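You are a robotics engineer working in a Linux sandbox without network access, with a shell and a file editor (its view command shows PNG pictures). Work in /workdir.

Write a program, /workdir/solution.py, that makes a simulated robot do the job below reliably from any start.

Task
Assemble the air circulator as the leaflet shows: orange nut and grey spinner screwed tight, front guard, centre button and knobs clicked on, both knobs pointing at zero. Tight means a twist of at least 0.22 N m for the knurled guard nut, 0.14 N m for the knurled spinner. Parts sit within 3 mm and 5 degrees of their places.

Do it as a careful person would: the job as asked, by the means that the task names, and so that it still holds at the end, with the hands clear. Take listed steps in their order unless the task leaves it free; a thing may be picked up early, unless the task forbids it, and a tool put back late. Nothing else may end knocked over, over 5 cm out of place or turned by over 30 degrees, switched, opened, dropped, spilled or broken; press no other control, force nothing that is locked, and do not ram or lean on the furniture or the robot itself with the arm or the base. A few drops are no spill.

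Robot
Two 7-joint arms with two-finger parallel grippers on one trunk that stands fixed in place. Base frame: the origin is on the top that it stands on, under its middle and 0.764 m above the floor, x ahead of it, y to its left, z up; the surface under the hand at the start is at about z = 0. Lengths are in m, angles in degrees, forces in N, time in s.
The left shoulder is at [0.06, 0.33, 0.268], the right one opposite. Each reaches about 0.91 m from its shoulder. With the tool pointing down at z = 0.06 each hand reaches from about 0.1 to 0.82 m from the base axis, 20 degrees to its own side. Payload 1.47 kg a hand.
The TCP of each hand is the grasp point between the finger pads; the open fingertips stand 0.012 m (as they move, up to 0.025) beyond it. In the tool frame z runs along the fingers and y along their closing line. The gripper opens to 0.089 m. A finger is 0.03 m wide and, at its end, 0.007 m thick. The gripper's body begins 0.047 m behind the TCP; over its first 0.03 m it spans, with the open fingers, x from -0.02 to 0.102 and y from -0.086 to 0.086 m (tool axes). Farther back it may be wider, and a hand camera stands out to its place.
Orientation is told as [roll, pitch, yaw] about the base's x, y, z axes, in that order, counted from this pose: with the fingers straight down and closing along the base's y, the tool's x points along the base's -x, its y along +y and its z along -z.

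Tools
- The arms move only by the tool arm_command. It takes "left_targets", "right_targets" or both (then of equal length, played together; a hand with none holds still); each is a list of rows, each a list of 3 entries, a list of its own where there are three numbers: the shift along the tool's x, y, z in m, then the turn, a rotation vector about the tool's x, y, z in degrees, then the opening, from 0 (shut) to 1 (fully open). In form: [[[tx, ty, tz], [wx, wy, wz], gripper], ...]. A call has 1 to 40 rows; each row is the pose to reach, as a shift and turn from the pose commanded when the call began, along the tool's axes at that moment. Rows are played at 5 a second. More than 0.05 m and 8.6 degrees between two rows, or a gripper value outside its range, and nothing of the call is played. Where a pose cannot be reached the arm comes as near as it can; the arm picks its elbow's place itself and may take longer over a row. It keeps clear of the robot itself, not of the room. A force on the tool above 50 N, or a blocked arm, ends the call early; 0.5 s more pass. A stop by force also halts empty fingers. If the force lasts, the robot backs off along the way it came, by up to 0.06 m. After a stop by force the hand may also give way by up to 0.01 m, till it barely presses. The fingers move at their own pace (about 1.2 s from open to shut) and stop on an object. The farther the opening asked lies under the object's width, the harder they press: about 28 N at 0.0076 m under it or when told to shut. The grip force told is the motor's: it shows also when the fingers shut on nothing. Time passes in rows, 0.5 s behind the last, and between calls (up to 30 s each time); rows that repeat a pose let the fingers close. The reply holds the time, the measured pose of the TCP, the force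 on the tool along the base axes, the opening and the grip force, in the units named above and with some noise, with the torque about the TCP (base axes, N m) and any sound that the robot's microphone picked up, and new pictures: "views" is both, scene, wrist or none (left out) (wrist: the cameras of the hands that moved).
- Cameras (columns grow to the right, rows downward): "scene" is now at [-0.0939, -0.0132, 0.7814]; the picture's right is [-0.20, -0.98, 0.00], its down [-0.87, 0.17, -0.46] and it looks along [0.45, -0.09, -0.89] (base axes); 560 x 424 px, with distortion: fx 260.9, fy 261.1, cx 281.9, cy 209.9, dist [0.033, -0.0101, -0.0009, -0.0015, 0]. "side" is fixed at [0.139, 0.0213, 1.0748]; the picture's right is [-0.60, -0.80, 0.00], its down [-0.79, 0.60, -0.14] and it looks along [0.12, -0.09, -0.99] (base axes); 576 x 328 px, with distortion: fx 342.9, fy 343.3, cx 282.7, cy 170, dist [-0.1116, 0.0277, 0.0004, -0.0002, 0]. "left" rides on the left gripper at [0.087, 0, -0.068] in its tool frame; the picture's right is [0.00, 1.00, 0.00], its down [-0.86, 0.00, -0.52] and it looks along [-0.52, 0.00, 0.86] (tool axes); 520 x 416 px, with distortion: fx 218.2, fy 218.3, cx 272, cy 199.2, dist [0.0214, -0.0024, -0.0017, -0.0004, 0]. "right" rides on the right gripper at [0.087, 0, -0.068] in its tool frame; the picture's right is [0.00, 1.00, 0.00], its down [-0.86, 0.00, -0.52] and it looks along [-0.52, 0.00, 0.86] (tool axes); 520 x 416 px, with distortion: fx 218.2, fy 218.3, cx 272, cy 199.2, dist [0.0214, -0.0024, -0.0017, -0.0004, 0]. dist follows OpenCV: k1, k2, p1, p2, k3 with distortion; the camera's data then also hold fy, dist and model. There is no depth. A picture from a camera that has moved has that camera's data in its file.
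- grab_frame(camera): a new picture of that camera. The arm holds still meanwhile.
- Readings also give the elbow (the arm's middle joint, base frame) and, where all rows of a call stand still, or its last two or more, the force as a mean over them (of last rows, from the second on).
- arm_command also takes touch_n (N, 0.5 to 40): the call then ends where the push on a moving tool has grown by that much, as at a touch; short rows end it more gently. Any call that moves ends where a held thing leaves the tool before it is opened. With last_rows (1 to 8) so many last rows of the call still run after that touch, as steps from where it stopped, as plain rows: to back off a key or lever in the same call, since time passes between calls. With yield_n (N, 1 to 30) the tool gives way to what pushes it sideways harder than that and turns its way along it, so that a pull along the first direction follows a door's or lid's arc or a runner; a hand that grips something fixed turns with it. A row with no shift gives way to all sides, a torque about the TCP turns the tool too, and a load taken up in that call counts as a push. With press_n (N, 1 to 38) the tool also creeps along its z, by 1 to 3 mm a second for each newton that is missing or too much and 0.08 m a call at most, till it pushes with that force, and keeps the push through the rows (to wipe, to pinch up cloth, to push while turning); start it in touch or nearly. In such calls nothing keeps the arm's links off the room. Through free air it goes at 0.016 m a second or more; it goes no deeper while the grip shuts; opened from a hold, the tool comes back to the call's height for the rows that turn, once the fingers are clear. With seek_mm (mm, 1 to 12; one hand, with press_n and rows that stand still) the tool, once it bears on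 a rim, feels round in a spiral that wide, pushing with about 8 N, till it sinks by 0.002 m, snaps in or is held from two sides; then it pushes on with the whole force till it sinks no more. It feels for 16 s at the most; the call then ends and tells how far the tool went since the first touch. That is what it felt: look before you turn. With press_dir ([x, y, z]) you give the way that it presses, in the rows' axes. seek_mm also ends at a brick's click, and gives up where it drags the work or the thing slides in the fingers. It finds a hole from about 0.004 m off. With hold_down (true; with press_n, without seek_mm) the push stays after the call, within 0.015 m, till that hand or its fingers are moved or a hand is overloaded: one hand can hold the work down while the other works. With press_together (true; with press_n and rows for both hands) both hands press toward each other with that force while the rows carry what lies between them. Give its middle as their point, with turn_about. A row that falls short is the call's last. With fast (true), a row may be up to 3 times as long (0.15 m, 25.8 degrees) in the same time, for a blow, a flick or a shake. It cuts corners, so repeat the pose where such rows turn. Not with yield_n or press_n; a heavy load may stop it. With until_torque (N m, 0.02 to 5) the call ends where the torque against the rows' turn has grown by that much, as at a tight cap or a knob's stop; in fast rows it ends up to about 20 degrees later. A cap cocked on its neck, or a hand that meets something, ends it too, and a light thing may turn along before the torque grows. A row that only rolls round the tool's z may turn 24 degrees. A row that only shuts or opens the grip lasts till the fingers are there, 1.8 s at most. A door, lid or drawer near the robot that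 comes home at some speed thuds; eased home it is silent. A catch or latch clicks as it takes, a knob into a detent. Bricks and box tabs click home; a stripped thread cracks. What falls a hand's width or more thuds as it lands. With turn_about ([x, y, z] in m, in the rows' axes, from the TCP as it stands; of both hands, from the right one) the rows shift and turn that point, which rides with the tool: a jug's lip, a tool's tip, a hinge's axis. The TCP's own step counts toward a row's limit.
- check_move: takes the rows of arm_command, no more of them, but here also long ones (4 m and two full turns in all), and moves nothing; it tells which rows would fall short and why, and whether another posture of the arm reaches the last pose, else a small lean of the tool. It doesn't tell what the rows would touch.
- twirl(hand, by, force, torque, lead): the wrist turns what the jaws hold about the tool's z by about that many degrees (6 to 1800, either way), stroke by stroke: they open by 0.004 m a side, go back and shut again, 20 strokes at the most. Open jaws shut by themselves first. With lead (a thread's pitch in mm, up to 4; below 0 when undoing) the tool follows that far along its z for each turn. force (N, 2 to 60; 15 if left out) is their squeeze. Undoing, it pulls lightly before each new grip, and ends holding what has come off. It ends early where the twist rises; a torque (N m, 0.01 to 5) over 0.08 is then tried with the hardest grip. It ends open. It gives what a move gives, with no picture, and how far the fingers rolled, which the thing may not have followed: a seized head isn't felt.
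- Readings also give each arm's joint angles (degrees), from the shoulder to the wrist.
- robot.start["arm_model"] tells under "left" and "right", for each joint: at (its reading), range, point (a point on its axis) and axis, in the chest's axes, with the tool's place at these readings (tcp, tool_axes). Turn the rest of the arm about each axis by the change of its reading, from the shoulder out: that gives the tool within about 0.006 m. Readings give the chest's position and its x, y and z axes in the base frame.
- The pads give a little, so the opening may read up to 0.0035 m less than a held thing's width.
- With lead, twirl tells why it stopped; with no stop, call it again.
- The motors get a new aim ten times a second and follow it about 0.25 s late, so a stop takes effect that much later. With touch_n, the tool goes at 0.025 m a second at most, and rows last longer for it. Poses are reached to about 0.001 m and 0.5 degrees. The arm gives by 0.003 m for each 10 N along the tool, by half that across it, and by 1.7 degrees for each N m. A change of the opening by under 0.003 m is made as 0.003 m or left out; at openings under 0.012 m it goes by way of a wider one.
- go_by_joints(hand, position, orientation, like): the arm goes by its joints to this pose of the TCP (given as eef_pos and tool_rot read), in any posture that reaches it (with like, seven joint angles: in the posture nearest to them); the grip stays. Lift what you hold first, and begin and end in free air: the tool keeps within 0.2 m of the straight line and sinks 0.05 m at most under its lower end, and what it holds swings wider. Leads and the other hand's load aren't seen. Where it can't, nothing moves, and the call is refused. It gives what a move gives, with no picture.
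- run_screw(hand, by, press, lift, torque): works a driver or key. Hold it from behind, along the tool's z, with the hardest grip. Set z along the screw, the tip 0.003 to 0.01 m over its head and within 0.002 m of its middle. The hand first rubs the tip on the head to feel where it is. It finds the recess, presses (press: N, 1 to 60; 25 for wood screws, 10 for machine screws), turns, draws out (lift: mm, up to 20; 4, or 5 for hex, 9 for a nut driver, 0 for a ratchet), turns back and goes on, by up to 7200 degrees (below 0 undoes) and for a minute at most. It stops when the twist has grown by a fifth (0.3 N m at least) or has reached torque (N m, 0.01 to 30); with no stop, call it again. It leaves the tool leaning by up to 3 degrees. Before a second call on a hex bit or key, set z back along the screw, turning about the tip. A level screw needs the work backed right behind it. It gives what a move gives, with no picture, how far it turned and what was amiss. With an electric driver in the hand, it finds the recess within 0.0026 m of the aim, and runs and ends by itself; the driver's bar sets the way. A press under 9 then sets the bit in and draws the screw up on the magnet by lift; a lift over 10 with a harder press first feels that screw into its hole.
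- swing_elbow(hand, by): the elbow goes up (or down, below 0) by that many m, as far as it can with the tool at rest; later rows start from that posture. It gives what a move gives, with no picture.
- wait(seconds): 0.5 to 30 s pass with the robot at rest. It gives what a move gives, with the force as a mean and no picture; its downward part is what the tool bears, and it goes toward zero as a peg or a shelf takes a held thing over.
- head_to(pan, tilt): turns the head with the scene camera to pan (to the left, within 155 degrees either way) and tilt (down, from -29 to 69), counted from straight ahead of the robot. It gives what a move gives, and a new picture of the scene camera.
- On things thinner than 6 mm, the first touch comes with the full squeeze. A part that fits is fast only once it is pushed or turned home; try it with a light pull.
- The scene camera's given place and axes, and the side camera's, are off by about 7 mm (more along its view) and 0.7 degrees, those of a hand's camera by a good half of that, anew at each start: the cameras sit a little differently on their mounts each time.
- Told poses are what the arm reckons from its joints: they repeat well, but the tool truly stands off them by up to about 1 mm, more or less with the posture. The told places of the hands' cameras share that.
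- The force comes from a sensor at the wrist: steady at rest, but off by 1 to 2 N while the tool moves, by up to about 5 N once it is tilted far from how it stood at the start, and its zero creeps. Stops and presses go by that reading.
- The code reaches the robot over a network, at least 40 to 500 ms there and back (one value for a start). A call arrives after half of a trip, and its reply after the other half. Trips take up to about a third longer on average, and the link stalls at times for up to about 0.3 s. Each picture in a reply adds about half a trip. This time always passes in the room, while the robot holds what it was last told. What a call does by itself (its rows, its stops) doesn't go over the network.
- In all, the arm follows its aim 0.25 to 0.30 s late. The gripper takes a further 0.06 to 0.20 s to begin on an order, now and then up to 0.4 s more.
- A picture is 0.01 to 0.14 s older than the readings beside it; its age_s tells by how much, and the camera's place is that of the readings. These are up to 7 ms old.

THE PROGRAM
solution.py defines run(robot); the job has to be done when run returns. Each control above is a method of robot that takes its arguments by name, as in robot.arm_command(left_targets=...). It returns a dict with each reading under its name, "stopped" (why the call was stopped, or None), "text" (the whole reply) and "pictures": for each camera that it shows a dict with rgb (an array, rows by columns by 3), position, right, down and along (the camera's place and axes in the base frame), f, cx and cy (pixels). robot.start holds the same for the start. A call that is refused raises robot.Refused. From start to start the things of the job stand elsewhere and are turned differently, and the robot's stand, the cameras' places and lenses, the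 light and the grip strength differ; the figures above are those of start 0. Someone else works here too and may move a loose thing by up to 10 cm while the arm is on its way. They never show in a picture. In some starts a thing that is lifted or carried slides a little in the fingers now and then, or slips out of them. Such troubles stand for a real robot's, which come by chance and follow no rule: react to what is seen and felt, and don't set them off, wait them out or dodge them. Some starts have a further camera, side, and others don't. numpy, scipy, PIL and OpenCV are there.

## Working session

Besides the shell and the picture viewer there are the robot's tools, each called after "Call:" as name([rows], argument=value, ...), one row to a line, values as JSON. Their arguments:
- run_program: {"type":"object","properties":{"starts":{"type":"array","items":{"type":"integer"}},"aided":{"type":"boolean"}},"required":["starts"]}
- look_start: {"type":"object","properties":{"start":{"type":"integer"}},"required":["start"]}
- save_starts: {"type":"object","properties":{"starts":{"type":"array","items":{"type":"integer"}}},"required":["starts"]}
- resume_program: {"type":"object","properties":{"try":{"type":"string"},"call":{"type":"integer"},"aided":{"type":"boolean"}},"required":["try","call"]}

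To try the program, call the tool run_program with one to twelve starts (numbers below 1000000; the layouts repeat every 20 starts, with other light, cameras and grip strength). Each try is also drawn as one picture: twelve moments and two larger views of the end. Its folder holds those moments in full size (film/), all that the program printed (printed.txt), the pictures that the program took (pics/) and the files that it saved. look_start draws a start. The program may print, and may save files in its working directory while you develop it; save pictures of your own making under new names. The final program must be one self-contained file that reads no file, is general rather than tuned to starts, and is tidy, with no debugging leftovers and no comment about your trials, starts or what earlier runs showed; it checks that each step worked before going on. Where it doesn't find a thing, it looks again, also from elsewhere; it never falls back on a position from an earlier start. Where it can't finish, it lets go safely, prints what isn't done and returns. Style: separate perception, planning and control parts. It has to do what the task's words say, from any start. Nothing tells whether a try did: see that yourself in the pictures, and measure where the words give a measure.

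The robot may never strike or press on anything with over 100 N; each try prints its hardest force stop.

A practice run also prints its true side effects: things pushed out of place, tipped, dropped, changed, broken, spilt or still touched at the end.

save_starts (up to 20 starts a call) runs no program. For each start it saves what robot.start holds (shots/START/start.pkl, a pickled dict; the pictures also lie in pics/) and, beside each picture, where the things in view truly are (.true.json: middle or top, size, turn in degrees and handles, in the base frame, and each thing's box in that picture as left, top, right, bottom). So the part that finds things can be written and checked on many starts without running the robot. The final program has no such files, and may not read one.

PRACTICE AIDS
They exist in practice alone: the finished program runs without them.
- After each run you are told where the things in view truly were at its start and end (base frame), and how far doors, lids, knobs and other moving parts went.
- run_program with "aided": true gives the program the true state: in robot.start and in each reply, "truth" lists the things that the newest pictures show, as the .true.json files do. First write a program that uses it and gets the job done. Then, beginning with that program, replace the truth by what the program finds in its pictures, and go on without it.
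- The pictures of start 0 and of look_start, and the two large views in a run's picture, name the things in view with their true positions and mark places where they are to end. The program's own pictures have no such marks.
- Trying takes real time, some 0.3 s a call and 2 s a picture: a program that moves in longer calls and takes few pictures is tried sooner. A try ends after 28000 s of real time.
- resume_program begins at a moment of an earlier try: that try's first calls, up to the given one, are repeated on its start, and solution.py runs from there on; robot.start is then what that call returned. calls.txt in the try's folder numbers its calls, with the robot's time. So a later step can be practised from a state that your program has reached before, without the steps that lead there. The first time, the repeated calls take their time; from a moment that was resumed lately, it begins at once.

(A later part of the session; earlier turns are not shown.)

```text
truly, at the start (base frame, m): fan motor stand middle [0.44, 0.091, 0.082], turned -13.0 degrees; rear fan guard middle [0.412, 0.304, 0.032], turned -91.0 degrees; fan rotor middle [0.254, 0.195, 0.022], turned -91.0 degrees; knurled guard nut middle [0.347, -0.094, 0.015], turned -91.0 degrees; knurled spinner middle [0.252, -0.092, 0.019], turned -91.0 degrees; front fan guard middle [0.399, -0.24, 0.038], turned -91.0 degrees; centre button middle [0.246, -0.167, 0.017], turned -91.0 degrees; fan control knob middle [0.257, 0.323, 0.018], turned -91.0 degrees; fan control knob middle [0.244, -0.257, 0.018], turned -91.0 degrees; air circulator kit board middle [0.34, 0.031, 0.005], turned -91.0 degrees; air circulator leaflet middle [0.641, 0.094, 0.133], turned -89.0 degrees; tape measure middle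 [0.62, -0.175, 0.033], turned -60.0 degrees; rubber mallet middle [0.36, -0.45, 0.029], turned 6.0 degrees
truly, at the end (base frame, m): fan motor stand middle [0.44, 0.091, 0.082], turned -13.0 degrees; rear fan guard middle [0.423, 0.296, 0.032], turned -92.0 degrees; fan rotor middle [0.254, 0.195, 0.022], turned -91.0 degrees; knurled guard nut middle [0.347, -0.094, 0.015], turned -91.0 degrees; knurled spinner middle [0.252, -0.092, 0.019], turned -91.0 degrees; front fan guard middle [0.399, -0.24, 0.038], turned -91.0 degrees; centre button middle [0.246, -0.167, 0.017], turned -91.0 degrees; fan control knob middle [0.394, 0.199, 0.022], turned -92.0 degrees; fan control knob middle [0.244, -0.257, 0.018], turned -91.0 degrees; right tool box catch middle [0.338, -0.627, 0.132], turned to 0.0 degrees (shut 0.0, open 100.0); yellow t-shirt middle [0.076, -0.627, 0.011], its own corners (two of the hem, then the upper outer ends) [[0.186, -0.6, 0.013], [0.185, -0.675, 0.008], [0.106, -0.694, 0.009], [0.106, -0.564, 0.011]], the middle of its top edge [0.188, -0.623, 0.009], 29% lying open; tool box lid middle [0.45, -0.737, 0.166], turned to -0.0 degrees (shut 0.0, open 105.0)
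truly, parts that move: spray bottle trigger turns from 0 (shut) to 20 (open) degrees: -0 at the start, -0 to -0 on the way, -0 at the end; right tool box catch turns from 0 (shut) to 100 (open) degrees: 0 at the start, 0 to 0 on the way, 0 at the end; left tool box catch turns from 0 (shut) to 100 (open) degrees: 0 at the start, 0 to 0 on the way, 0 at the end; tool box lid turns from 0 (shut) to 105 (open) degrees: -0 at the start, -0 to -0 on the way, -0 at the end
Mishap: the knob was dropped on purpose.
Mishap: the fingers did not close on the knob.
Mishap: the fingers came down on something at the knob.
Mishap: the fingers did not close on the knob.
Mishap: the fingers did not close on the knob.
Mishap: the fingers did not close on the knob.
Mishap: the fingers did not close on the knob.
Mishap: the fingers did not close on the knob.
Not done: the knob is not mounted; the knob is not mounted; the rear guard is not mounted; the guard nut is not mounted; the rotor is not mounted; the spinner is not mounted; the front guard is not mounted; the centre button is not mounted.
cpu 110 real 713 calls 253 looks 66

start 144: the program ran to its end; ended at 652 s after 417 calls; force stops 0; side effects: none; picture: runs/051_start144/film.png
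truly, at the start (base frame, m): fan motor stand middle [0.274, 0.084, 0.082], turned -90.0 degrees; rear fan guard middle [0.364, 0.359, 0.032], turned -90.0 degrees; fan rotor middle [0.208, 0.246, 0.022], turned -90.0 degrees; knurled guard nut middle [0.306, -0.041, 0.015], turned -90.0 degrees; knurled spinner middle [0.211, -0.04, 0.019], turned -90.0 degrees; front fan guard middle [0.361, -0.186, 0.038], turned -90.0 degrees; centre button middle [0.206, -0.115, 0.017], turned -90.0 degrees; fan control knob middle [0.209, 0.375, 0.018], turned -90.0 degrees; fan control knob middle [0.206, -0.205, 0.018], turned -90.0 degrees; tape measure middle [0.57, -0.125, 0.033], turned -60.0 degrees; rubber mallet middle [0.31, -0.4, 0.029], turned 6.0 degrees; spray bottle trigger middle [0.617, -0.466, 0.225], turned to -0.0 degrees (shut 0.0, open 20.0); air circulator leaflet middle [0.583, 0.16, 0.133], turned -90.0 degrees; air circulator kit board middle [0.297, 0.084, 0.005], turned -90.0 degrees; sponge middle [0.63, -0.33, 0.016]; spray bottle middle [0.63, -0.5, 0.135], turned -70.0 degrees
truly, at the end (base frame, m): fan motor stand middle [0.274, 0.084, 0.082], turned -90.0 degrees; rear fan guard middle [0.364, 0.359, 0.032], turned -90.0 degrees; fan rotor middle [0.208, 0.246, 0.022], turned -90.0 degrees; knurled guard nut middle [0.306, -0.041, 0.015], turned -90.0 degrees; knurled spinner middle [0.211, -0.04, 0.019], turned -90.0 degrees; front fan guard middle [0.361, -0.186, 0.038], turned -90.0 degrees; centre button middle [0.206, -0.115, 0.017], turned -90.0 degrees; fan control knob middle [0.154, -0.066, 0.022], turned 85.0 degrees; fan control knob middle [0.205, 0.116, 0.046], turned -90.0 degrees; right tool box catch middle [0.288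, -0.577, 0.132], turned to 0.0 degrees (shut 0.0, open 100.0); tool box lid middle [0.4, -0.687, 0.166], turned to -0.0 degrees (shut 0.0, open 105.0); yellow t-shirt middle [0.026, -0.577, 0.011], its own corners (two of the hem, then the upper outer ends) [[0.136, -0.55, 0.013], [0.135, -0.625, 0.008], [0.056, -0.644, 0.009], [0.056, -0.514, 0.011]], the middle of its top edge [0.138, -0.573, 0.009], 29% lying open; white side panel middle [0.402, 0.807, 0.107], turned -77.0 degrees
truly, parts that move: spray bottle trigger turns from 0 (shut) to 20 (open) degrees: -0 at the start, -0 to -0 on the way, -0 at the end; left tool box catch turns from 0 (shut) to 100 (open) degrees: 0 at the start, 0 to 0 on the way, 0 at the end; right tool box catch turns from 0 (shut) to 100 (open) degrees: 0 at the start, 0 to 0 on the way, 0 at the end; tool box lid turns from 0 (shut) to 105 (open) degrees: -0 at the start, -0 to -0 on the way, -0 at the end
Mishap: the knob was dropped on purpose.
Mishap: the knob is not where it was.
Mishap: the left hand cannot get to where it is needed.
Mishap: the left hand cannot get to where it is needed.
Mishap: the left hand cannot get to where it is needed.
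Mishap: the left hand cannot get to where it is needed.
Mishap: the left hand cannot get to where it is needed.
Mishap: the left hand cannot get to where it is needed.
Not done: the knob is not mounted; the rear guard is not mounted; the guard nut is not mounted; the rotor is not mounted; the spinner is not mounted; the front guard is not mounted; the centre button is not mounted.
cpu 82 real 807 calls 348 looks 68

start 145: the program ran to its end; ended at 1238 s after 719 calls; force stops 0; side effects: none; picture: runs/051_start145/film.png
truly, at the start (base frame, m): fan motor stand middle [0.322, 0.042, 0.082], turned -90.0 degrees; rear fan guard middle [0.412, 0.316, 0.032], turned -90.0 degrees; fan rotor middle [0.256, 0.204, 0.022], turned -90.0 degrees; knurled guard nut middle [0.354, -0.084, 0.015], turned -90.0 degrees; knurled spinner middle [0.259, -0.083, 0.019], turned -90.0 degrees; front fan guard middle [0.408, -0.229, 0.038], turned -90.0 degrees; centre button middle [0.254, -0.158, 0.017], turned -90.0 degrees; fan control knob middle [0.257, 0.332, 0.018], turned -90.0 degrees; fan control knob middle [0.253, -0.248, 0.018], turned -90.0 degrees; air circulator kit board middle [0.345, 0.041, 0.005], turned -90.0 degrees; air circulator leaflet middle [0.637, 0.103, 0.133], turned -91.0 degrees; tape measure middle [0.62, -0.175, 0.033], turned -60.0 degrees; rubber mallet middle [0.36, -0.45, 0.029], turned 6.0 degrees
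truly, at the end (base frame, m): fan motor stand middle [0.32, 0.041, 0.082], turned -90.0 degrees; rear fan guard middle [0.359, 0.04, 0.122], turned -127.0 degrees; fan rotor middle [0.355, 0.039, 0.131], turned -111.0 degrees; knurled guard nut middle [0.358, 0.041, 0.108], turned 31.0 degrees; knurled spinner middle [0.323, -0.018, 0.128], turned -36.0 degrees; front fan guard middle [0.408, -0.229, 0.038], turned -90.0 degrees; centre button middle [0.254, -0.158, 0.017], turned -90.0 degrees; fan control knob middle [0.251, 0.011, 0.046], turned -88.0 degrees; fan control knob middle [0.252, 0.073, 0.046], turned -91.0 degrees; right tool box catch middle [0.338, -0.627, 0.132], turned to 0.0 degrees (shut 0.0, open 100.0); yellow t-shirt middle [0.077, -0.627, 0.011], its own corners (two of the hem, then the upper outer ends) [[0.186, -0.6, 0.013], [0.185, -0.675, 0.008], [0.106, -0.694, 0.009], [0.106, -0.564, 0.011]], the middle of its top edge [0.188, -0.623, 0.009], 29% lying open; tool box lid middle [0.45, -0.737, 0.166], turned to -0.0 degrees (shut 0.0, open 105.0)
truly, parts that move: spray bottle trigger turns from 0 (shut) to 20 (open) degrees: -0 at the start, -0 to -0 on the way, -0 at the end; right tool box catch turns from 0 (shut) to 100 (open) degrees: 0 at the start, 0 to 0 on the way, 0 at the end; left tool box catch turns from 0 (shut) to 100 (open) degrees: 0 at the start, 0 to 0 on the way, 0 at the end; tool box lid turns from 0 (shut) to 105 (open) degrees: -0 at the start, -0 to -0 on the way, -0 at the end
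Mishap: the knob has moved.
Mishap: the guard nut was dropped on purpose.
Mishap: the spinner was dropped on purpose.
Mishap: the fingers came down on something at the spinner.
Mishap: the fingers came down on something at the spinner.
Mishap: the fingers came down on something at the spinner.
Mishap: the fingers came down on something at the spinner.
Mishap: the fingers came down on something at the spinner.
Mishap: the fingers came down on something at the spinner.
Not done: the spinner is not mounted; the front guard is not mounted; the centre button is not mounted.
cpu 147 real 2031 calls 602 looks 116

start 146: the program ran to its end; ended at 1226 s after 736 calls; force stops 0; side effects: none; picture: runs/051_start146/film.png
truly, at the start (base frame, m): fan motor stand middle [0.32, -0.07, 0.082], turned -90.0 degrees; rear fan guard middle [0.41, 0.204, 0.032], turned -90.0 degrees; fan rotor middle [0.254, 0.092, 0.022], turned -90.0 degrees; knurled guard nut middle [0.369, -0.211, 0.015], turned 89.0 degrees; knurled spinner middle [0.257, -0.195, 0.019], turned -90.0 degrees; front fan guard middle [0.406, -0.341, 0.038], turned -90.0 degrees; centre button middle [0.251, -0.27, 0.017], turned -90.0 degrees; fan control knob middle [0.255, 0.22, 0.018], turned -90.0 degrees; fan control knob middle [0.251, -0.36, 0.018], turned -90.0 degrees; air circulator leaflet middle [0.638, -0.001, 0.133], turned -87.0 degrees; air circulator kit board middle [0.343, -0.07, 0.005], turned -90.0 degrees; rubber mallet middle [0.36, -0.55, 0.029], turned 6.0 degrees; right tool box catch middle [0.338, -0.727, 0.132], turned to 0.0 degrees (shut 0.0, open 100.0); tape measure middle [0.62, -0.275, 0.033], turned -60.0 degrees; left tool box catch middle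 [0.562, -0.727, 0.132], turned to 0.0 degrees (shut 0.0, open 100.0)
truly, at the end (base frame, m): fan motor stand middle [0.321, -0.059, 0.082], turned -82.0 degrees; rear fan guard middle [0.351, -0.073, 0.131], turned 155.0 degrees; fan rotor middle [0.254, 0.091, 0.022], turned -90.0 degrees; knurled guard nut middle [0.445, 0.086, 0.015], turned 148.0 degrees; knurled spinner middle [0.292, -0.411, 0.019], turned 79.0 degrees; front fan guard middle [0.406, -0.341, 0.038], turned -90.0 degrees; centre button middle [0.251, -0.27, 0.017], turned -90.0 degrees; fan control knob middle [0.248, -0.039, 0.046], turned -81.0 degrees; fan control knob middle [0.257, -0.1, 0.046], turned -83.0 degrees; right tool box catch middle [0.338, -0.727, 0.132], turned to 0.0 degrees (shut 0.0, open 100.0); yellow t-shirt middle [0.077, -0.727, 0.011], its own corners (two of the hem, then the upper outer ends) [[0.186, -0.7, 0.013], [0.185, -0.775, 0.008], [0.106, -0.794, 0.009], [0.106, -0.664, 0.011]], the middle of its top edge [0.188, -0.723, 0.009], 29% lying open; tool box lid middle [0.45, -0.837, 0.166], turned to -0.0 degrees (shut 0.0, open 105.0); clear screwdriver middle [0.283, 0.704, 0.006], turned -87.0 degrees
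truly, parts that move: right tool box catch turns from 0 (shut) to 100 (open) degrees: 0 at the start, 0 to 0 on the way, 0 at the end; left tool box catch turns from 0 (shut) to 100 (open) degrees: 0 at the start, 0 to 0 on the way, 0 at the end; tool box lid turns from 0 (shut) to 105 (open) degrees: -0 at the start, -0 to -0 on the way, -0 at the end; spray bottle trigger turns from 0 (shut) to 20 (open) degrees: -0 at the start, -0 to -0 on the way, -0 at the end
Mishap: the knob has moved.
Mishap: the knob has moved.
Mishap: the guard nut was dropped on purpose.
Mishap: the fingers came down on something at the guard nut.
Mishap: the fingers did not close on the guard nut.
Mishap: the fingers came down on something at the guard nut.
Mishap: the motor stand does not show as it should.
Mishap: the motor stand does not show as it should.
Mishap: the motor stand does not show as it should.
Mishap: the motor stand does not show as it should.
Mishap: the motor stand does not show as it should.
Mishap: the motor stand does not show as it should.
Not done: the guard nut is not mounted; the rotor is not mounted; the spinner is not mounted; the front guard is not mounted; the centre button is not mounted.
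cpu 131 real 1447 calls 592 looks 143

start 147: the program ran to its end; ended at 3827 s after 2068 calls; force stops 0; side effects: none; picture: runs/051_start147/film.png
truly, at the start (base frame, m): fan motor stand middle [0.32, 0.041, 0.082], turned -91.0 degrees; rear fan guard middle [0.413, 0.314, 0.032], turned -91.0 degrees; fan rotor middle [0.256, 0.203, 0.022], turned -91.0 degrees; knurled guard nut middle [0.352, -0.085, 0.015], turned -91.0 degrees; knurled spinner middle [0.257, -0.083, 0.019], turned -91.0 degrees; front fan guard middle [0.404, -0.231, 0.038], turned -91.0 degrees; centre button middle [0.25, -0.158, 0.017], turned -91.0 degrees; fan control knob middle [0.258, 0.332, 0.018], turned -91.0 degrees; fan control knob middle [0.249, -0.248, 0.018], turned -91.0 degrees; air circulator kit board middle [0.344, 0.04, 0.005], turned -91.0 degrees; tape measure middle [0.62, -0.175, 0.033], turned -60.0 degrees; air circulator leaflet middle [0.634, 0.101, 0.133], turned -91.0 degrees; rubber mallet middle [0.36, -0.45, 0.029], turned 6.0 degrees; spray bottle trigger middle [0.667, -0.516, 0.225], turned to -0.0 degrees (shut 0.0, open 20.0); sponge middle [0.68, -0.38, 0.016]
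truly, at the end (base frame, m): fan motor stand middle [0.32, 0.04, 0.082], turned -92.0 degrees; rear fan guard middle [0.359, 0.038, 0.122], turned -133.0 degrees; fan rotor middle [0.355, 0.036, 0.131], turned -114.0 degrees; knurled guard nut middle [0.359, 0.038, 0.108], turned 89.0 degrees; knurled spinner middle [0.359, 0.038, 0.154], turned -36.0 degrees; front fan guard middle [0.359, 0.038, 0.167], turned -61.0 degrees; centre button middle [0.359, 0.038, 0.195], turned -8.0 degrees; fan control knob middle [0.25, 0.012, 0.046], turned -90.0 degrees; fan control knob middle [0.253, 0.074, 0.046], turned -93.0 degrees; right tool box catch middle [0.338, -0.627, 0.132], turned to 0.0 degrees (shut 0.0, open 100.0); yellow t-shirt middle [0.076, -0.627, 0.011], its own corners (two of the hem, then the upper outer ends) [[0.186, -0.6, 0.013], [0.185, -0.675, 0.008], [0.106, -0.694, 0.009], [0.106, -0.564, 0.011]], the middle of its top edge [0.188, -0.623, 0.009], 29% lying open; tool box lid middle [0.45, -0.737, 0.166], turned to -0.0 degrees (shut 0.0, open 105.0)
truly, parts that move: spray bottle trigger turns from 0 (shut) to 20 (open) degrees: -0 at the start, -0 to -0 on the way, -0 at the end; right tool box catch turns from 0 (shut) to 100 (open) degrees: 0 at the start, 0 to 0 on the way, 0 at the end; left tool box catch turns from 0 (shut) to 100 (open) degrees: 0 at the start, 0 to 0 on the way, 0 at the end; tool box lid turns from 0 (shut) to 105 (open) degrees: -0 at the start, -0 to -0 on the way, -0 at the end
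Mishap: the guard nut was dropped on purpose.
Mishap: the front guard slipped out of the fingers.
Mishap: the centre button was dropped on purpose.
Mishap: the centre button slipped out of the fingers.
Mishap: the centre button slipped out of the fingers.
Mishap: the left hand cannot get to where it is needed.
The air circulator is assembled.
cpu 268 real 4539 calls 1807 looks 260

start 148: the program ran to its end; ended at 1451 s after 856 calls; force stops 0; side effects: none; picture: runs/051_start148/film.png
truly, at the start (base frame, m): fan motor stand middle [0.289, -0.077, 0.082], turned -84.0 degrees; rear fan guard middle [0.41, 0.195, 0.032], turned -90.0 degrees; fan rotor middle [0.254, 0.082, 0.022], turned -90.0 degrees; knurled guard nut middle [0.355, -0.205, 0.015], turned -90.0 degrees; knurled spinner middle [0.26, -0.205, 0.019], turned -90.0 degrees; front fan guard middle [0.41, -0.35, 0.038], turned -90.0 degrees; centre button middle [0.255, -0.28, 0.017], turned -90.0 degrees; fan control knob middle [0.255, 0.21, 0.018], turned -90.0 degrees; fan control knob middle [0.255, -0.37, 0.018], turned -90.0 degrees; air circulator leaflet middle [0.635, 0.0, 0.133], turned -90.0 degrees; rubber mallet middle [0.36, -0.55, 0.029], turned 6.0 degrees; right tool box catch middle [0.338, -0.727, 0.132], turned to 0.0 degrees (shut 0.0, open 100.0); air circulator kit board middle [0.345, -0.08, 0.005], turned -90.0 degrees; left tool box catch middle [0.562, -0.727, 0.132], turned to 0.0 degrees (shut 0.0, open 100.0); tape measure middle [0.62, -0.275, 0.033], turned -60.0 degrees
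truly, at the end (base frame, m): fan motor stand middle [0.31, -0.059, 0.082], turned -102.0 degrees; rear fan guard middle [0.348, -0.066, 0.122], turned 174.0 degrees; fan rotor middle [0.281, 0.176, 0.022], turned -3.0 degrees; knurled guard nut middle [0.348, -0.066, 0.108], turned -47.0 degrees; knurled spinner middle [0.377, -0.111, 0.112], turned 131.0 degrees; front fan guard middle [0.412, -0.351, 0.038], turned -90.0 degrees; centre button middle [0.257, -0.281, 0.017], turned -90.0 degrees; fan control knob middle [0.249, -0.015, 0.046], turned -102.0 degrees; fan control knob middle [0.237, -0.075, 0.046], turned -101.0 degrees; right tool box catch middle [0.338, -0.727, 0.132], turned to 0.0 degrees (shut 0.0, open 100.0); yellow t-shirt middle [0.077, -0.727, 0.011], its own corners (two of the hem, then the upper outer ends) [[0.186, -0.7, 0.013], [0.185, -0.775, 0.008], [0.106, -0.794, 0.009], [0.106, -0.664, 0.011]], the middle of its top edge [0.188, -0.723, 0.009], 29% lying open; tool box lid middle [0.45, -0.837, 0.166], turned to -0.0 degrees (shut 0.0, open 105.0)
truly, parts that move: right tool box catch turns from 0 (shut) to 100 (open) degrees: 0 at the start, 0 to 0 on the way, 0 at the end; left tool box catch turns from 0 (shut) to 100 (open) degrees: 0 at the start, 0 to 0 on the way, 0 at the end; tool box lid turns from 0 (shut) to 105 (open) degrees: -0 at the start, -0 to -0 on the way, -0 at the end; spray bottle trigger turns from 0 (shut) to 20 (open) degrees: -0 at the start, -0 to -0 on the way, -0 at the end
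Mishap: the rear guard was dropped on purpose.
Mishap: the guard nut was dropped on purpose.
Mishap: the rotor was dropped on purpose.
Mishap: the spinner has moved.
Mishap: the spinner has moved.
Mishap: the spinner was dropped on purpose.
Taking the rotor off again to get at the spinner.
Mishap: the rotor slipped out of the fingers.
Mishap: the fingers came down on something at the spinner.
Mishap: the fingers came down on something at the spinner.
Mishap: the fingers came down on something at the spinner.
Mishap: the fingers came down on something at the spinner.
Mishap: the fingers came down on something at the spinner.
Mishap: the fingers came down on something at the spinner.
Not done: the rotor is not mounted; the spinner is not mounted; the front guard is not mounted; the centre button is not mounted.
cpu 158 real 1985 calls 704 looks 151

start 149: the program ran to its end; ended at 1895 s after 1182 calls; force stops 0; side effects: none; picture: runs/051_start149/film.png
truly, at the start (base frame, m): fan motor stand middle [0.272, 0.07, 0.082], turned -90.0 degrees; rear fan guard middle [0.36, 0.345, 0.032], turned -90.0 degrees; fan rotor middle [0.204, 0.232, 0.022], turned -90.0 degrees; knurled guard nut middle [0.289, -0.038, 0.015], turned -171.0 degrees; knurled spinner middle [0.21, -0.055, 0.019], turned -90.0 degrees; front fan guard middle [0.36, -0.2, 0.038], turned -90.0 degrees; centre button middle [0.205, -0.13, 0.017], turned -90.0 degrees; fan control knob middle [0.205, 0.36, 0.018], turned -90.0 degrees; fan control knob middle [0.205, -0.22, 0.018], turned -90.0 degrees; tape measure middle [0.57, -0.125, 0.033], turned -60.0 degrees; air circulator leaflet middle [0.583, 0.148, 0.133], turned -91.0 degrees; air circulator kit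 board middle [0.295, 0.07, 0.005], turned -90.0 degrees; rubber mallet middle [0.31, -0.4, 0.029], turned 6.0 degrees; spray bottle trigger middle [0.617, -0.466, 0.225], turned to -0.0 degrees (shut 0.0, open 20.0); sponge middle [0.63, -0.33, 0.016]
truly, at the end (base frame, m): fan motor stand middle [0.271, 0.073, 0.082], turned -93.0 degrees; rear fan guard middle [0.309, 0.072, 0.122], turned -82.0 degrees; fan rotor middle [0.306, 0.07, 0.131], turned -123.0 degrees; knurled guard nut middle [0.31, 0.071, 0.108], turned 131.0 degrees; knurled spinner middle [0.175, -0.042, 0.019], turned -73.0 degrees; front fan guard middle [0.36, -0.2, 0.038], turned -90.0 degrees; centre button middle [0.205, -0.13, 0.017], turned -90.0 degrees; fan control knob middle [0.205, 0.108, 0.046], turned -93.0 degrees; fan control knob middle [0.201, 0.046, 0.046], turned -93.0 degrees; right tool box catch middle [0.288, -0.577, 0.132], turned to 0.0 degrees (shut 0.0, open 100.0); tool box lid middle [0.4, -0.687, 0.166], turned to -0.0 degrees (shut 0.0, open 105.0); yellow t-shirt middle [0.027, -0.577, 0.011], its own corners (two of the hem, then the upper outer ends) [[0.136, -0.55, 0.013], [0.135, -0.625, 0.008], [0.056, -0.644, 0.009], [0.056, -0.514, 0.011]], the middle of its top edge [0.138, -0.573, 0.009], 29% lying open; white side panel middle [0.401, 0.807, 0.107], turned -77.0 degrees
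truly, parts that move: spray bottle trigger turns from 0 (shut) to 20 (open) degrees: -0 at the start, -0 to -0 on the way, -0 at the end; left tool box catch turns from 0 (shut) to 100 (open) degrees: 0 at the start, 0 to 0 on the way, 0 at the end; right tool box catch turns from 0 (shut) to 100 (open) degrees: 0 at the start, 0 to 0 on the way, 0 at the end; tool box lid turns from 0 (shut) to 105 (open) degrees: -0 at the start, -0 to -0 on the way, -0 at the end
Mishap: the knob has moved.
Mishap: the knob has moved.
Mishap: the rear guard was dropped on purpose.
Mishap: the guard nut was dropped on purpose.
Mishap: the spinner was dropped on purpose.
Mishap: the right hand cannot get to where it is needed.
Mishap: the fingers came down on something at the spinner.
Mishap: the fingers came down on something at the spinner.
Mishap: the fingers came down on something at the spinner.
Mishap: the fingers came down on something at the spinner.
Mishap: the fingers came down on something at the spinner.
Mishap: the fingers came down on something at the spinner.
Not done: the spinner is not mounted; the front guard is not mounted; the centre button is not mounted.
cpu 221 real 2624 calls 996 looks 185

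start 150: the program ran to its end; ended at 674 s after 404 calls; force stops 0; side effects: none; picture: runs/051_start150/film.png
truly, at the start (base frame, m): fan motor stand middle [0.313, -0.17, 0.082], turned -89.0 degrees; rear fan guard middle [0.399, 0.106, 0.032], turned -89.0 degrees; fan rotor middle [0.244, -0.009, 0.022], turned -89.0 degrees; knurled guard nut middle [0.348, -0.294, 0.015], turned -89.0 degrees; knurled spinner middle [0.253, -0.296, 0.019], turned -89.0 degrees; front fan guard middle [0.405, -0.439, 0.038], turned -89.0 degrees; centre button middle [0.249, -0.371, 0.017], turned -89.0 degrees; fan control knob middle [0.243, 0.119, 0.018], turned -89.0 degrees; fan control knob middle [0.25, -0.461, 0.018], turned -89.0 degrees; air circulator leaflet middle [0.643, -0.058, 0.133], turned -91.0 degrees; rubber mallet middle [0.36, -0.65, 0.029], turned 6.0 degrees; right tool box catch middle [0.338, -0.827, 0.132], turned to 0.0 degrees (shut 0.0, open 100.0); spray bottle trigger middle [0.667, -0.716, 0.225], turned to -0.0 degrees (shut 0.0, open 20.0); air circulator kit board middle [0.337, -0.17, 0.005], turned -89.0 degrees; left tool box catch middle [0.562, -0.827, 0.132], turned to 0.0 degrees (shut 0.0, open 100.0); tape measure middle [0.62, -0.375, 0.033], turned -60.0 degrees
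truly, at the end (base frame, m): fan motor stand middle [0.313, -0.17, 0.082], turned -89.0 degrees; rear fan guard middle [0.399, 0.106, 0.032], turned -89.0 degrees; fan rotor middle [0.244, -0.009, 0.022], turned -89.0 degrees; knurled guard nut middle [0.348, -0.294, 0.015], turned -89.0 degrees; knurled spinner middle [0.253, -0.296, 0.019], turned -89.0 degrees; front fan guard middle [0.405, -0.439, 0.038], turned -89.0 degrees; centre button middle [0.249, -0.371, 0.017], turned -89.0 degrees; fan control knob middle [0.243, 0.119, 0.018], turned -89.0 degrees; fan control knob middle [0.294, 0.147, 0.018], turned -147.0 degrees; right tool box catch middle [0.338, -0.827, 0.132], turned to 0.0 degrees (shut 0.0, open 100.0); yellow t-shirt middle [0.076, -0.827, 0.011], its own corners (two of the hem, then the upper outer ends) [[0.186, -0.8, 0.013], [0.185, -0.875, 0.008], [0.106, -0.894, 0.009], [0.105, -0.764, 0.011]], the middle of its top edge [0.188, -0.823, 0.009], 29% lying open; white side panel middle [0.414, 0.811, 0.116], turned -80.0 degrees
truly, parts that move: right tool box catch turns from 0 (shut) to 100 (open) degrees: 0 at the start, 0 to 0 on the way, 0 at the end; spray bottle trigger turns from 0 (shut) to 20 (open) degrees: -0 at the start, -0 to -0 on the way, -0 at the end; left tool box catch turns from 0 (shut) to 100 (open) degrees: 0 at the start, 0 to 0 on the way, 0 at the end; tool box lid turns from 0 (shut) to 105 (open) degrees: -0 at the start, -0 to -0 on the way, -0 at the end
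Mishap: the knob was dropped on purpose.
Mishap: the knob is out of reach.
Not done: the knob is not mounted; the knob is not mounted; the rear guard is not mounted; the guard nut is not mounted; the rotor is not mounted; the spinner is not mounted; the front guard is not mounted; the centre button is not mounted.
cpu 131 real 824 calls 330 looks 73

start 151: the program ran to its end; ended at 1404 s after 691 calls; force stops 4, the hardest at 69 N; side effects: sf knob1 is still touched; picture: runs/051_start151/film.png
truly, at the start (base frame, m): fan motor stand middle [0.278, -0.161, 0.082], turned -90.0 degrees; rear fan guard middle [0.367, 0.114, 0.032], turned -90.0 degrees; fan rotor middle [0.211, 0.001, 0.022], turned -90.0 degrees; knurled guard nut middle [0.311, -0.286, 0.015], turned -90.0 degrees; knurled spinner middle [0.216, -0.286, 0.019], turned -90.0 degrees; front fan guard middle [0.366, -0.431, 0.038], turned -90.0 degrees; centre button middle [0.211, -0.361, 0.017], turned -90.0 degrees; fan control knob middle [0.212, 0.129, 0.018], turned -90.0 degrees; fan control knob middle [0.211, -0.451, 0.018], turned -90.0 degrees; air circulator leaflet middle [0.596, -0.079, 0.133], turned -90.0 degrees; air circulator kit board middle [0.301, -0.161, 0.005], turned -90.0 degrees; rubber mallet middle [0.31, -0.65, 0.029], turned 6.0 degrees; spray bottle trigger middle [0.617, -0.716, 0.225], turned to -0.0 degrees (shut 0.0, open 20.0); tape measure middle [0.57, -0.375, 0.033], turned -60.0 degrees; blue cloth middle [0.45, 0.295, 0.012], its own corners [[0.405, 0.344, 0.003], [0.4, 0.334, 0.009], [0.385, 0.324, 0.009], [0.402, 0.342, 0.021]], 29% lying open; teal cloth middle [0.585, 0.289, 0.021], its own corners [[0.615, 0.306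, 0.003], [0.65, 0.226, 0.013], [0.544, 0.17, 0.005], [0.551, 0.387, 0.007]], 30% lying open
truly, at the end (base frame, m): fan motor stand middle [0.435, 0.26, 0.084], turned -71.0 degrees; rear fan guard middle [0.473, 0.265, 0.125], turned -63.0 degrees; fan rotor middle [0.469, 0.261, 0.133], turned -100.0 degrees; knurled guard nut middle [0.472, 0.268, 0.111], turned -34.0 degrees; knurled spinner middle [0.299, -0.006, 0.019], turned 7.0 degrees; front fan guard middle [0.383, -0.463, 0.038], turned -90.0 degrees; centre button middle [0.228, -0.394, 0.017], turned -90.0 degrees; fan control knob middle [0.38, 0.215, 0.04], turned -71.0 degrees; fan control knob middle [0.122, 0.682, 0.393], turned 15.0 degrees; right tool box catch middle [0.288, -0.827, 0.132], turned to 0.0 degrees (shut 0.0, open 100.0); white side panel middle [0.401, 0.557, 0.107], turned -77.0 degrees; yellow t-shirt middle [0.027, -0.827, 0.011], its own corners (two of the hem, then the upper outer ends) [[0.136, -0.8, 0.013], [0.135, -0.875, 0.008], [0.056, -0.894, 0.009], [0.056, -0.764, 0.011]], the middle of its top edge [0.138, -0.823, 0.009], 29% lying open
truly, parts that move: spray bottle trigger turns from 0 (shut) to 20 (open) degrees: -0 at the start, -0 to -0 on the way, -0 at the end; right tool box catch turns from 0 (shut) to 100 (open) degrees: 0 at the start, 0 to 0 on the way, 0 at the end; left tool box catch turns from 0 (shut) to 100 (open) degrees: 0 at the start, 0 to 0 on the way, 0 at the end; tool box lid turns from 0 (shut) to 105 (open) degrees: -0 at the start, -0 to -0 on the way, -0 at the end
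Mishap: the guard nut was dropped on purpose.
Mishap: the spinner was dropped on purpose.
Mishap: the left hand was stopped in row 1 (left hand): the force on the tool passed its limit at 64 N (the readings are from after the stop); the commanded pose is now the measured one.
Mishap: the left hand was stopped in row 1 (left hand): the force on the tool passed its limit at 58 N (the readings are from after the stop); the commanded pose is now the measured one.
Mishap: the left hand was stopped in row 1 (left hand): the force on the tool passed its limit at 66 N (the readings are from after the stop); the commanded pose is now the measured one.
Not done: the spinner is not mounted; the front guard is not mounted; the centre button is not mounted.
cpu 82 real 2033 calls 581 looks 109
```

```bash
cd /workdir; for s in 140 141 142 143 144 145 146; do echo "== $s"; grep -nE "FOUND|>>>|RELOC" runs/051_start$s/log.txt | sed -E 's/ +/ /g; s/np.float64//; s/FOUND lost False//; s/array//; s/Mishap: the //; s/ open 0\.[0-9]+//' | awk '/on purpose|slipped/{p=1} p' | cut -c1-135 | head -${N:-16}; done
```

```text
== 140
111:>>> knob was dropped on purpose.
142:  astray True knob [0.2248 0.0577 0.0436] tilt 7 toward 175 q0.78 err [ 1.8 -1.3 -0.4] true tilt 0
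143: RELOC knob ((0.1), 'left lean 0.0 swing 0.0 tilt 0.0 pick 340 put 300 cost 0.1', ([0.3775, 0.0315, 0.009 ]))
190:  astray False knob [0.3774 0.0322 0.0175] tilt 0 toward 0 q0.97 err [ 0.4 -1.8 -0.5] true tilt 0
204:>>> knob has moved.
268: RELOC knob ((1.2), 'right lean 19.0 swing 0.0 tilt 0.0 pick 340 put 70 cost 3.8', ([ 0.3875, -0.2685, 0.009 ]))
362: RELOC guard nut ((2.7), 'right lean 0.0 swing 0.0 tilt 0.0 pick 290 put 150 cost 1.0', ([0.41 , 0.024, 0.009]))
389: RELOC guard nut ((0.7), 'right lean 0.0 swing 0.0 tilt 0.0 pick 150 put 90 cost 1.0', ([0.38 , 0.044, 0.009]))
411: RELOC spinner ((0.8), 'right lean 19.0 swing 0.0 tilt 0.0 pick 0 put 160 cost 2.6', ([ 0.429, -0.007, 0.009]))
608:>>> rotor was dropped on purpose.
636:  astray True rotor [ 0.2916 -0.0858 0.1365] tilt 18 toward -84 q0.60 err [3.6 1.2 0.5] true tilt 20
637: RELOC rotor ((0.0), 'left lean 0.0 swing 0.0 tilt 0.0 pick 290 put 320 cost 0.2', ([0.251, 0.075, 0.009]))
693:  astray False rotor [0.252 0.0729 0.022 ] tilt 0 toward 0 q0.93 err [4. 1.9 0. ] true tilt 0
775:>>> spinner was dropped on purpose.
806:  astray True spinner [ 0.3728 -0.0966 0.135 ] tilt 151 toward 107 q0.82 err [-0.2 0.4 -1. ] true tilt 147
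807: RELOC spinner ((5.9), 'left lean 33.0 swing -90.0 tilt -90.0 pick 10 put 220 cost 5.9', ([0.249, 0.063, 0.009]))
== 141
110:>>> knob was dropped on purpose.
141:  astray True knob [0.3139 0.2342 0.0219] tilt 164 toward 164 q0.91 err [0.9 2.2 0.9] true tilt 161
142: RELOC knob ((12.5), 'left lean -57.0 swing 90.0 tilt 90.0 pick 60 put 30 cost 12.5', ([ 0.3015, -0.1225, 0.009 ]))
148:>>> fingers came down on something at the knob.
179:  astray True knob [0.3139 0.2335 0.0223] tilt 164 toward -178 q0.90 err [0.9 1.5 1.3] true tilt 161
180: RELOC knob ((18.3), 'left lean 0.0 swing 0.0 tilt 180.0 pick 10 put 190 cost 18.3', ([ 0.2015, -0.1025, 0.009 ]))
233:  astray True knob [ 0.2025 -0.1009 0.0183] tilt 179 toward 95 q0.87 err [-0.5 1.1 0.3] true tilt 180
234: RELOC knob ((9.5), 'left lean -57.0 swing 90.0 tilt 90.0 pick 170 put 30 cost 9.5', ([ 0.3015, -0.1225, 0.009 ]))
256:>>> left hand cannot get to where it is needed.
263:>>> left hand cannot get to where it is needed.
270:>>> left hand cannot get to where it is needed.
277:>>> left hand cannot get to where it is needed.
284:>>> left hand cannot get to where it is needed.
291:>>> left hand cannot get to where it is needed.
301:>>> Not done: the knob is not mounted; the knob is not mounted; the rear guard is not mounted; the guard nut is not mounted; the ro
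== 142
124:>>> knob slipped out of the fingers.
158:  astray False knob [0.3242 0.1611 0.0175] tilt 0 toward 0 q0.84 err [ 1.2 1.1 -0.5] true tilt 0
160: RELOC knob ((0.5), 'left lean 0.0 swing 0.0 tilt 0.0 pick 90 put 310 cost 1.1', ([0.3822, 0.2179, 0.009 ]))
169:>>> knob has moved.
171: RELOC knob ((0.4), 'left lean 0.0 swing 0.0 tilt 0.0 pick 90 put 310 cost 1.1', ([0.3822, 0.2179, 0.009 ]))
331: RELOC guard nut ((1.0), 'left lean 0.0 swing 0.0 tilt 0.0 pick 290 put 340 cost 0.2', ([ 0.2772, -0.0905, 0.009 ]))
440:>>> guard nut was dropped on purpose.
470:  astray False guard nut [0.3149 0.0715 0.115 ] tilt 0 toward 0 q0.00 err [ 0.9 1.5 -0. ] true tilt 0
549:>>> rotor was dropped on purpose.
577:  astray False rotor [0.2889 0.258 0.022 ] tilt 0 toward 0 q0.83 err [ 3.9 -1. -0. ] true tilt 180
742:>>> front guard slipped out of the fingers.
774:  astray False front guard [ 0.3673 -0.1836 0.038 ] tilt 0 toward 0 q0.94 err [ 0.3 -0.6 0. ] true tilt 0
843:>>> centre button was dropped on purpose.
878:  astray True centre button [ 0.2461 -0.0758 0.012 ] tilt 170 toward -47 q0.71 err [ 1.1 -0.8 -5. ] true tilt 0
879: RELOC centre button ((0.2), 'left lean -57.0 swing 90.0 tilt 90.0 pick 310 put 0 cost 0.2', ([ 0.2305, -0.1279, 0.009 ]))
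936:  astray True centre button [ 0.2245 -0.1208 0.0281] tilt 87 toward 172 q0.79 err [0.5 2.2 1.1] true tilt 82
== 143
112:>>> knob was dropped on purpose.
144:  astray True knob [0.3896 0.3136 0.0115] tilt 71 toward -2 q0.52 err [ -4.4 114.6 -10.5] true tilt 84
145: RELOC knob ((0.1), 'left lean -57.0 swing 90.0 tilt 0.0 pick 350 put 10 cost 0.8', ([ 0.4251, -0.066 , 0.009 ]))
155:>>> fingers did not close on the knob.
188:  astray True knob [0.4174 0.3281 0.0128] tilt 87 toward -120 q0.52 err [ 23.4 129.1 -9.2] true tilt 84
189: RELOC knob ((19.2), 'left lean 0.0 swing 0.0 tilt 90.0 pick 260 put 310 cost 19.2', ([0.2783, 0.0677, 0.009 ]))
194:>>> fingers came down on something at the knob.
224:  astray True knob [0.4262 0.3281 0.0272] tilt 71 toward -114 q0.56 err [ 32.2 129.1 5.2] true tilt 84
225: RELOC knob ((1.0), 'left lean 33.0 swing -90.0 tilt -0.0 pick 60 put 320 cost 3.4', ([0.3059, 0.3771, 0.009 ]))
234:>>> fingers did not close on the knob.
265:  astray True knob [0.4335 0.3202 0.0215] tilt 83 toward -130 q0.57 err [ 39.5 121.2 -0.5] true tilt 84
266: RELOC knob ((0.1), 'left lean -57.0 swing 90.0 tilt 0.0 pick 230 put 10 cost 2.5', ([ 0.4251, -0.066 , 0.009 ]))
275:>>> fingers did not close on the knob.
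316:  astray True knob [0.4346 0.2699 0.0237] tilt 81 toward 125 q0.58 err [40.6 70.9 1.7] true tilt 84
317: RELOC knob ((0.5), 'left lean -57.0 swing 90.0 tilt 0.0 pick 120 put 10 cost 3.0', ([ 0.4351, -0.0662, 0.009 ]))
323:>>> fingers did not close on the knob.
== 144
129:>>> knob was dropped on purpose.
160:  astray True knob [0.3207 0.2375 0.0183] tilt 178 toward -117 q0.87 err [-1.3 -1.5 0.3] true tilt 180
161: RELOC knob ((11.0), 'left lean -57.0 swing 90.0 tilt 90.0 pick 320 put 20 cost 11.0', ([ 0.2615, -0.0905, 0.009 ]))
216:  astray False knob [ 0.2056 -0.2053 0.0175] tilt 0 toward 0 q0.96 err [-0.4 -0.3 -0.5] true tilt 0
218: RELOC knob ((0.8), 'right lean 13.0 swing 0.0 tilt 0.0 pick 70 put 350 cost 2.5', ([ 0.1615, -0.0705, 0.009 ]))
345:>>> knob is not where it was.
376:  astray True knob [ 0.26 -0.0905 0.0221] tilt 26 toward 180 q0.54 err [-1. 0.5 0.1] true tilt 90
377: RELOC knob ((0.7), 'left lean 0.0 swing 0.0 tilt 0.0 pick 10 put 350 cost 0.9', ([ 0.1615, -0.0705, 0.009 ]))
434:  astray True knob [ 0.1522 -0.0665 0.0244] tilt 89 toward 164 q0.62 err [-1.8 -0.5 2.4] true tilt 90
435: RELOC knob ((1.4), 'left lean -57.0 swing 90.0 tilt 0.0 pick 160 put 30 cost 1.5', ([ 0.2615, -0.0905, 0.009 ]))
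447:>>> left hand cannot get to where it is needed.
451:>>> left hand cannot get to where it is needed.
479:  astray True knob [ 0.1523 -0.0666 0.025 ] tilt 89 toward 164 q0.61 err [-1.7 -0.6 3. ] true tilt 90
480: RELOC knob ((1.4), 'left lean -57.0 swing 90.0 tilt 0.0 pick 160 put 30 cost 1.5', ([ 0.2615, -0.0905, 0.009 ]))
488:>>> left hand cannot get to where it is needed.
492:>>> left hand cannot get to where it is needed.
== 145
346:>>> guard nut was dropped on purpose.
377:  astray True guard nut [0.3559 0.0496 0.1166] tilt 20 toward 121 q0.89 err [-0.1 1.6 0.6] true tilt 20
378: RELOC guard nut ((0.8), 'left lean 0.0 swing 0.0 tilt 0.0 pick 290 put 320 cost 1.8', ([0.445 , 0.2007, 0.009 ]))
434:  astray False guard nut [0.4453 0.1985 0.015 ] tilt 0 toward 0 q0.90 err [-0.7 -0.5 0. ] true tilt 0
659:>>> spinner was dropped on purpose.
690:  astray True spinner [ 0.3243 -0.0132 0.1278] tilt 94 toward 69 q0.67 err [ 1.3 4.8 -0.2] true tilt 69
691: RELOC spinner ((17.5), 'left lean 0.0 swing 0.0 tilt 90.0 pick 70 put 350 cost 17.5', ([0.3146, 0.2906, 0.009 ]))
698:>>> fingers came down on something at the spinner.
728:  astray True spinner [ 0.3243 -0.0133 0.1271] tilt 90 toward 64 q0.66 err [ 1.3 4.7 -0.9] true tilt 69
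729: RELOC spinner ((17.5), 'left lean 0.0 swing 0.0 tilt 90.0 pick 60 put 350 cost 17.5', ([0.3146, 0.2906, 0.009 ]))
734:>>> fingers came down on something at the spinner.
764:  astray True spinner [ 0.3245 -0.0133 0.127 ] tilt 89 toward 67 q0.68 err [ 1.5 4.7 -1. ] true tilt 69
765: RELOC spinner ((17.6), 'left lean 0.0 swing 0.0 tilt 90.0 pick 60 put 350 cost 17.6', ([0.3146, 0.2906, 0.009 ]))
770:>>> fingers came down on something at the spinner.
800:  astray True spinner [ 0.3239 -0.0142 0.1278] tilt 99 toward 59 q0.65 err [ 0.9 3.8 -0.2] true tilt 69
801: RELOC spinner ((18.5), 'left lean 0.0 swing 0.0 tilt 90.0 pick 70 put 350 cost 18.5', ([0.3146, 0.2906, 0.009 ]))
== 146
386:>>> guard nut was dropped on purpose.
417:  astray True guard nut [ 0.3652 -0.1148 0.1089] tilt 2 toward -75 q0.86 err [-0.8 1.2 0.9] true tilt 0
418: RELOC guard nut ((0.8), 'left lean 0.0 swing 0.0 tilt 0.0 pick 330 put 320 cost 2.7', ([0.442, 0.09 , 0.009]))
439:>>> fingers came down on something at the guard nut.
483:  astray True guard nut [ 0.365 -0.123 0.109] tilt 4 toward 57 q0.00 err [-1. 1. 1.] true tilt 0
484: RELOC guard nut ((0.8), 'left lean 0.0 swing 0.0 tilt 0.0 pick 0 put 320 cost 1.9', ([0.442, 0.09 , 0.009]))
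506:>>> fingers did not close on the guard nut.
550:  astray True guard nut [ 0.3735 -0.0908 0.1088] tilt 1 toward 170 q0.00 err [-0.5 1.2 0.8] true tilt 0
551: RELOC guard nut ((0.8), 'left lean 0.0 swing 0.0 tilt 0.0 pick 310 put 310 cost 2.6', ([0.442, 0.09 , 0.009]))
613:  astray False guard nut [0.4436 0.0859 0.015 ] tilt 0 toward 0 q0.93 err [-1.4 -1.1 -0. ] true tilt 0
631:>>> fingers came down on something at the guard nut.
661:  astray False guard nut [0.4435 0.0852 0.015 ] tilt 0 toward 0 q0.94 err [-1.5 -0.8 -0. ] true tilt 0
677:>>> motor stand does not show as it should.
706:  astray False guard nut [0.4434 0.0851 0.015 ] tilt 0 toward 0 q0.94 err [-1.6 -0.9 -0. ] true tilt 0
722:>>> motor stand does not show as it should.
751:  astray False guard nut [0.4435 0.0852 0.015 ] tilt 0 toward 0 q0.93 err [-1.5 -0.8 -0. ] true tilt 0
```

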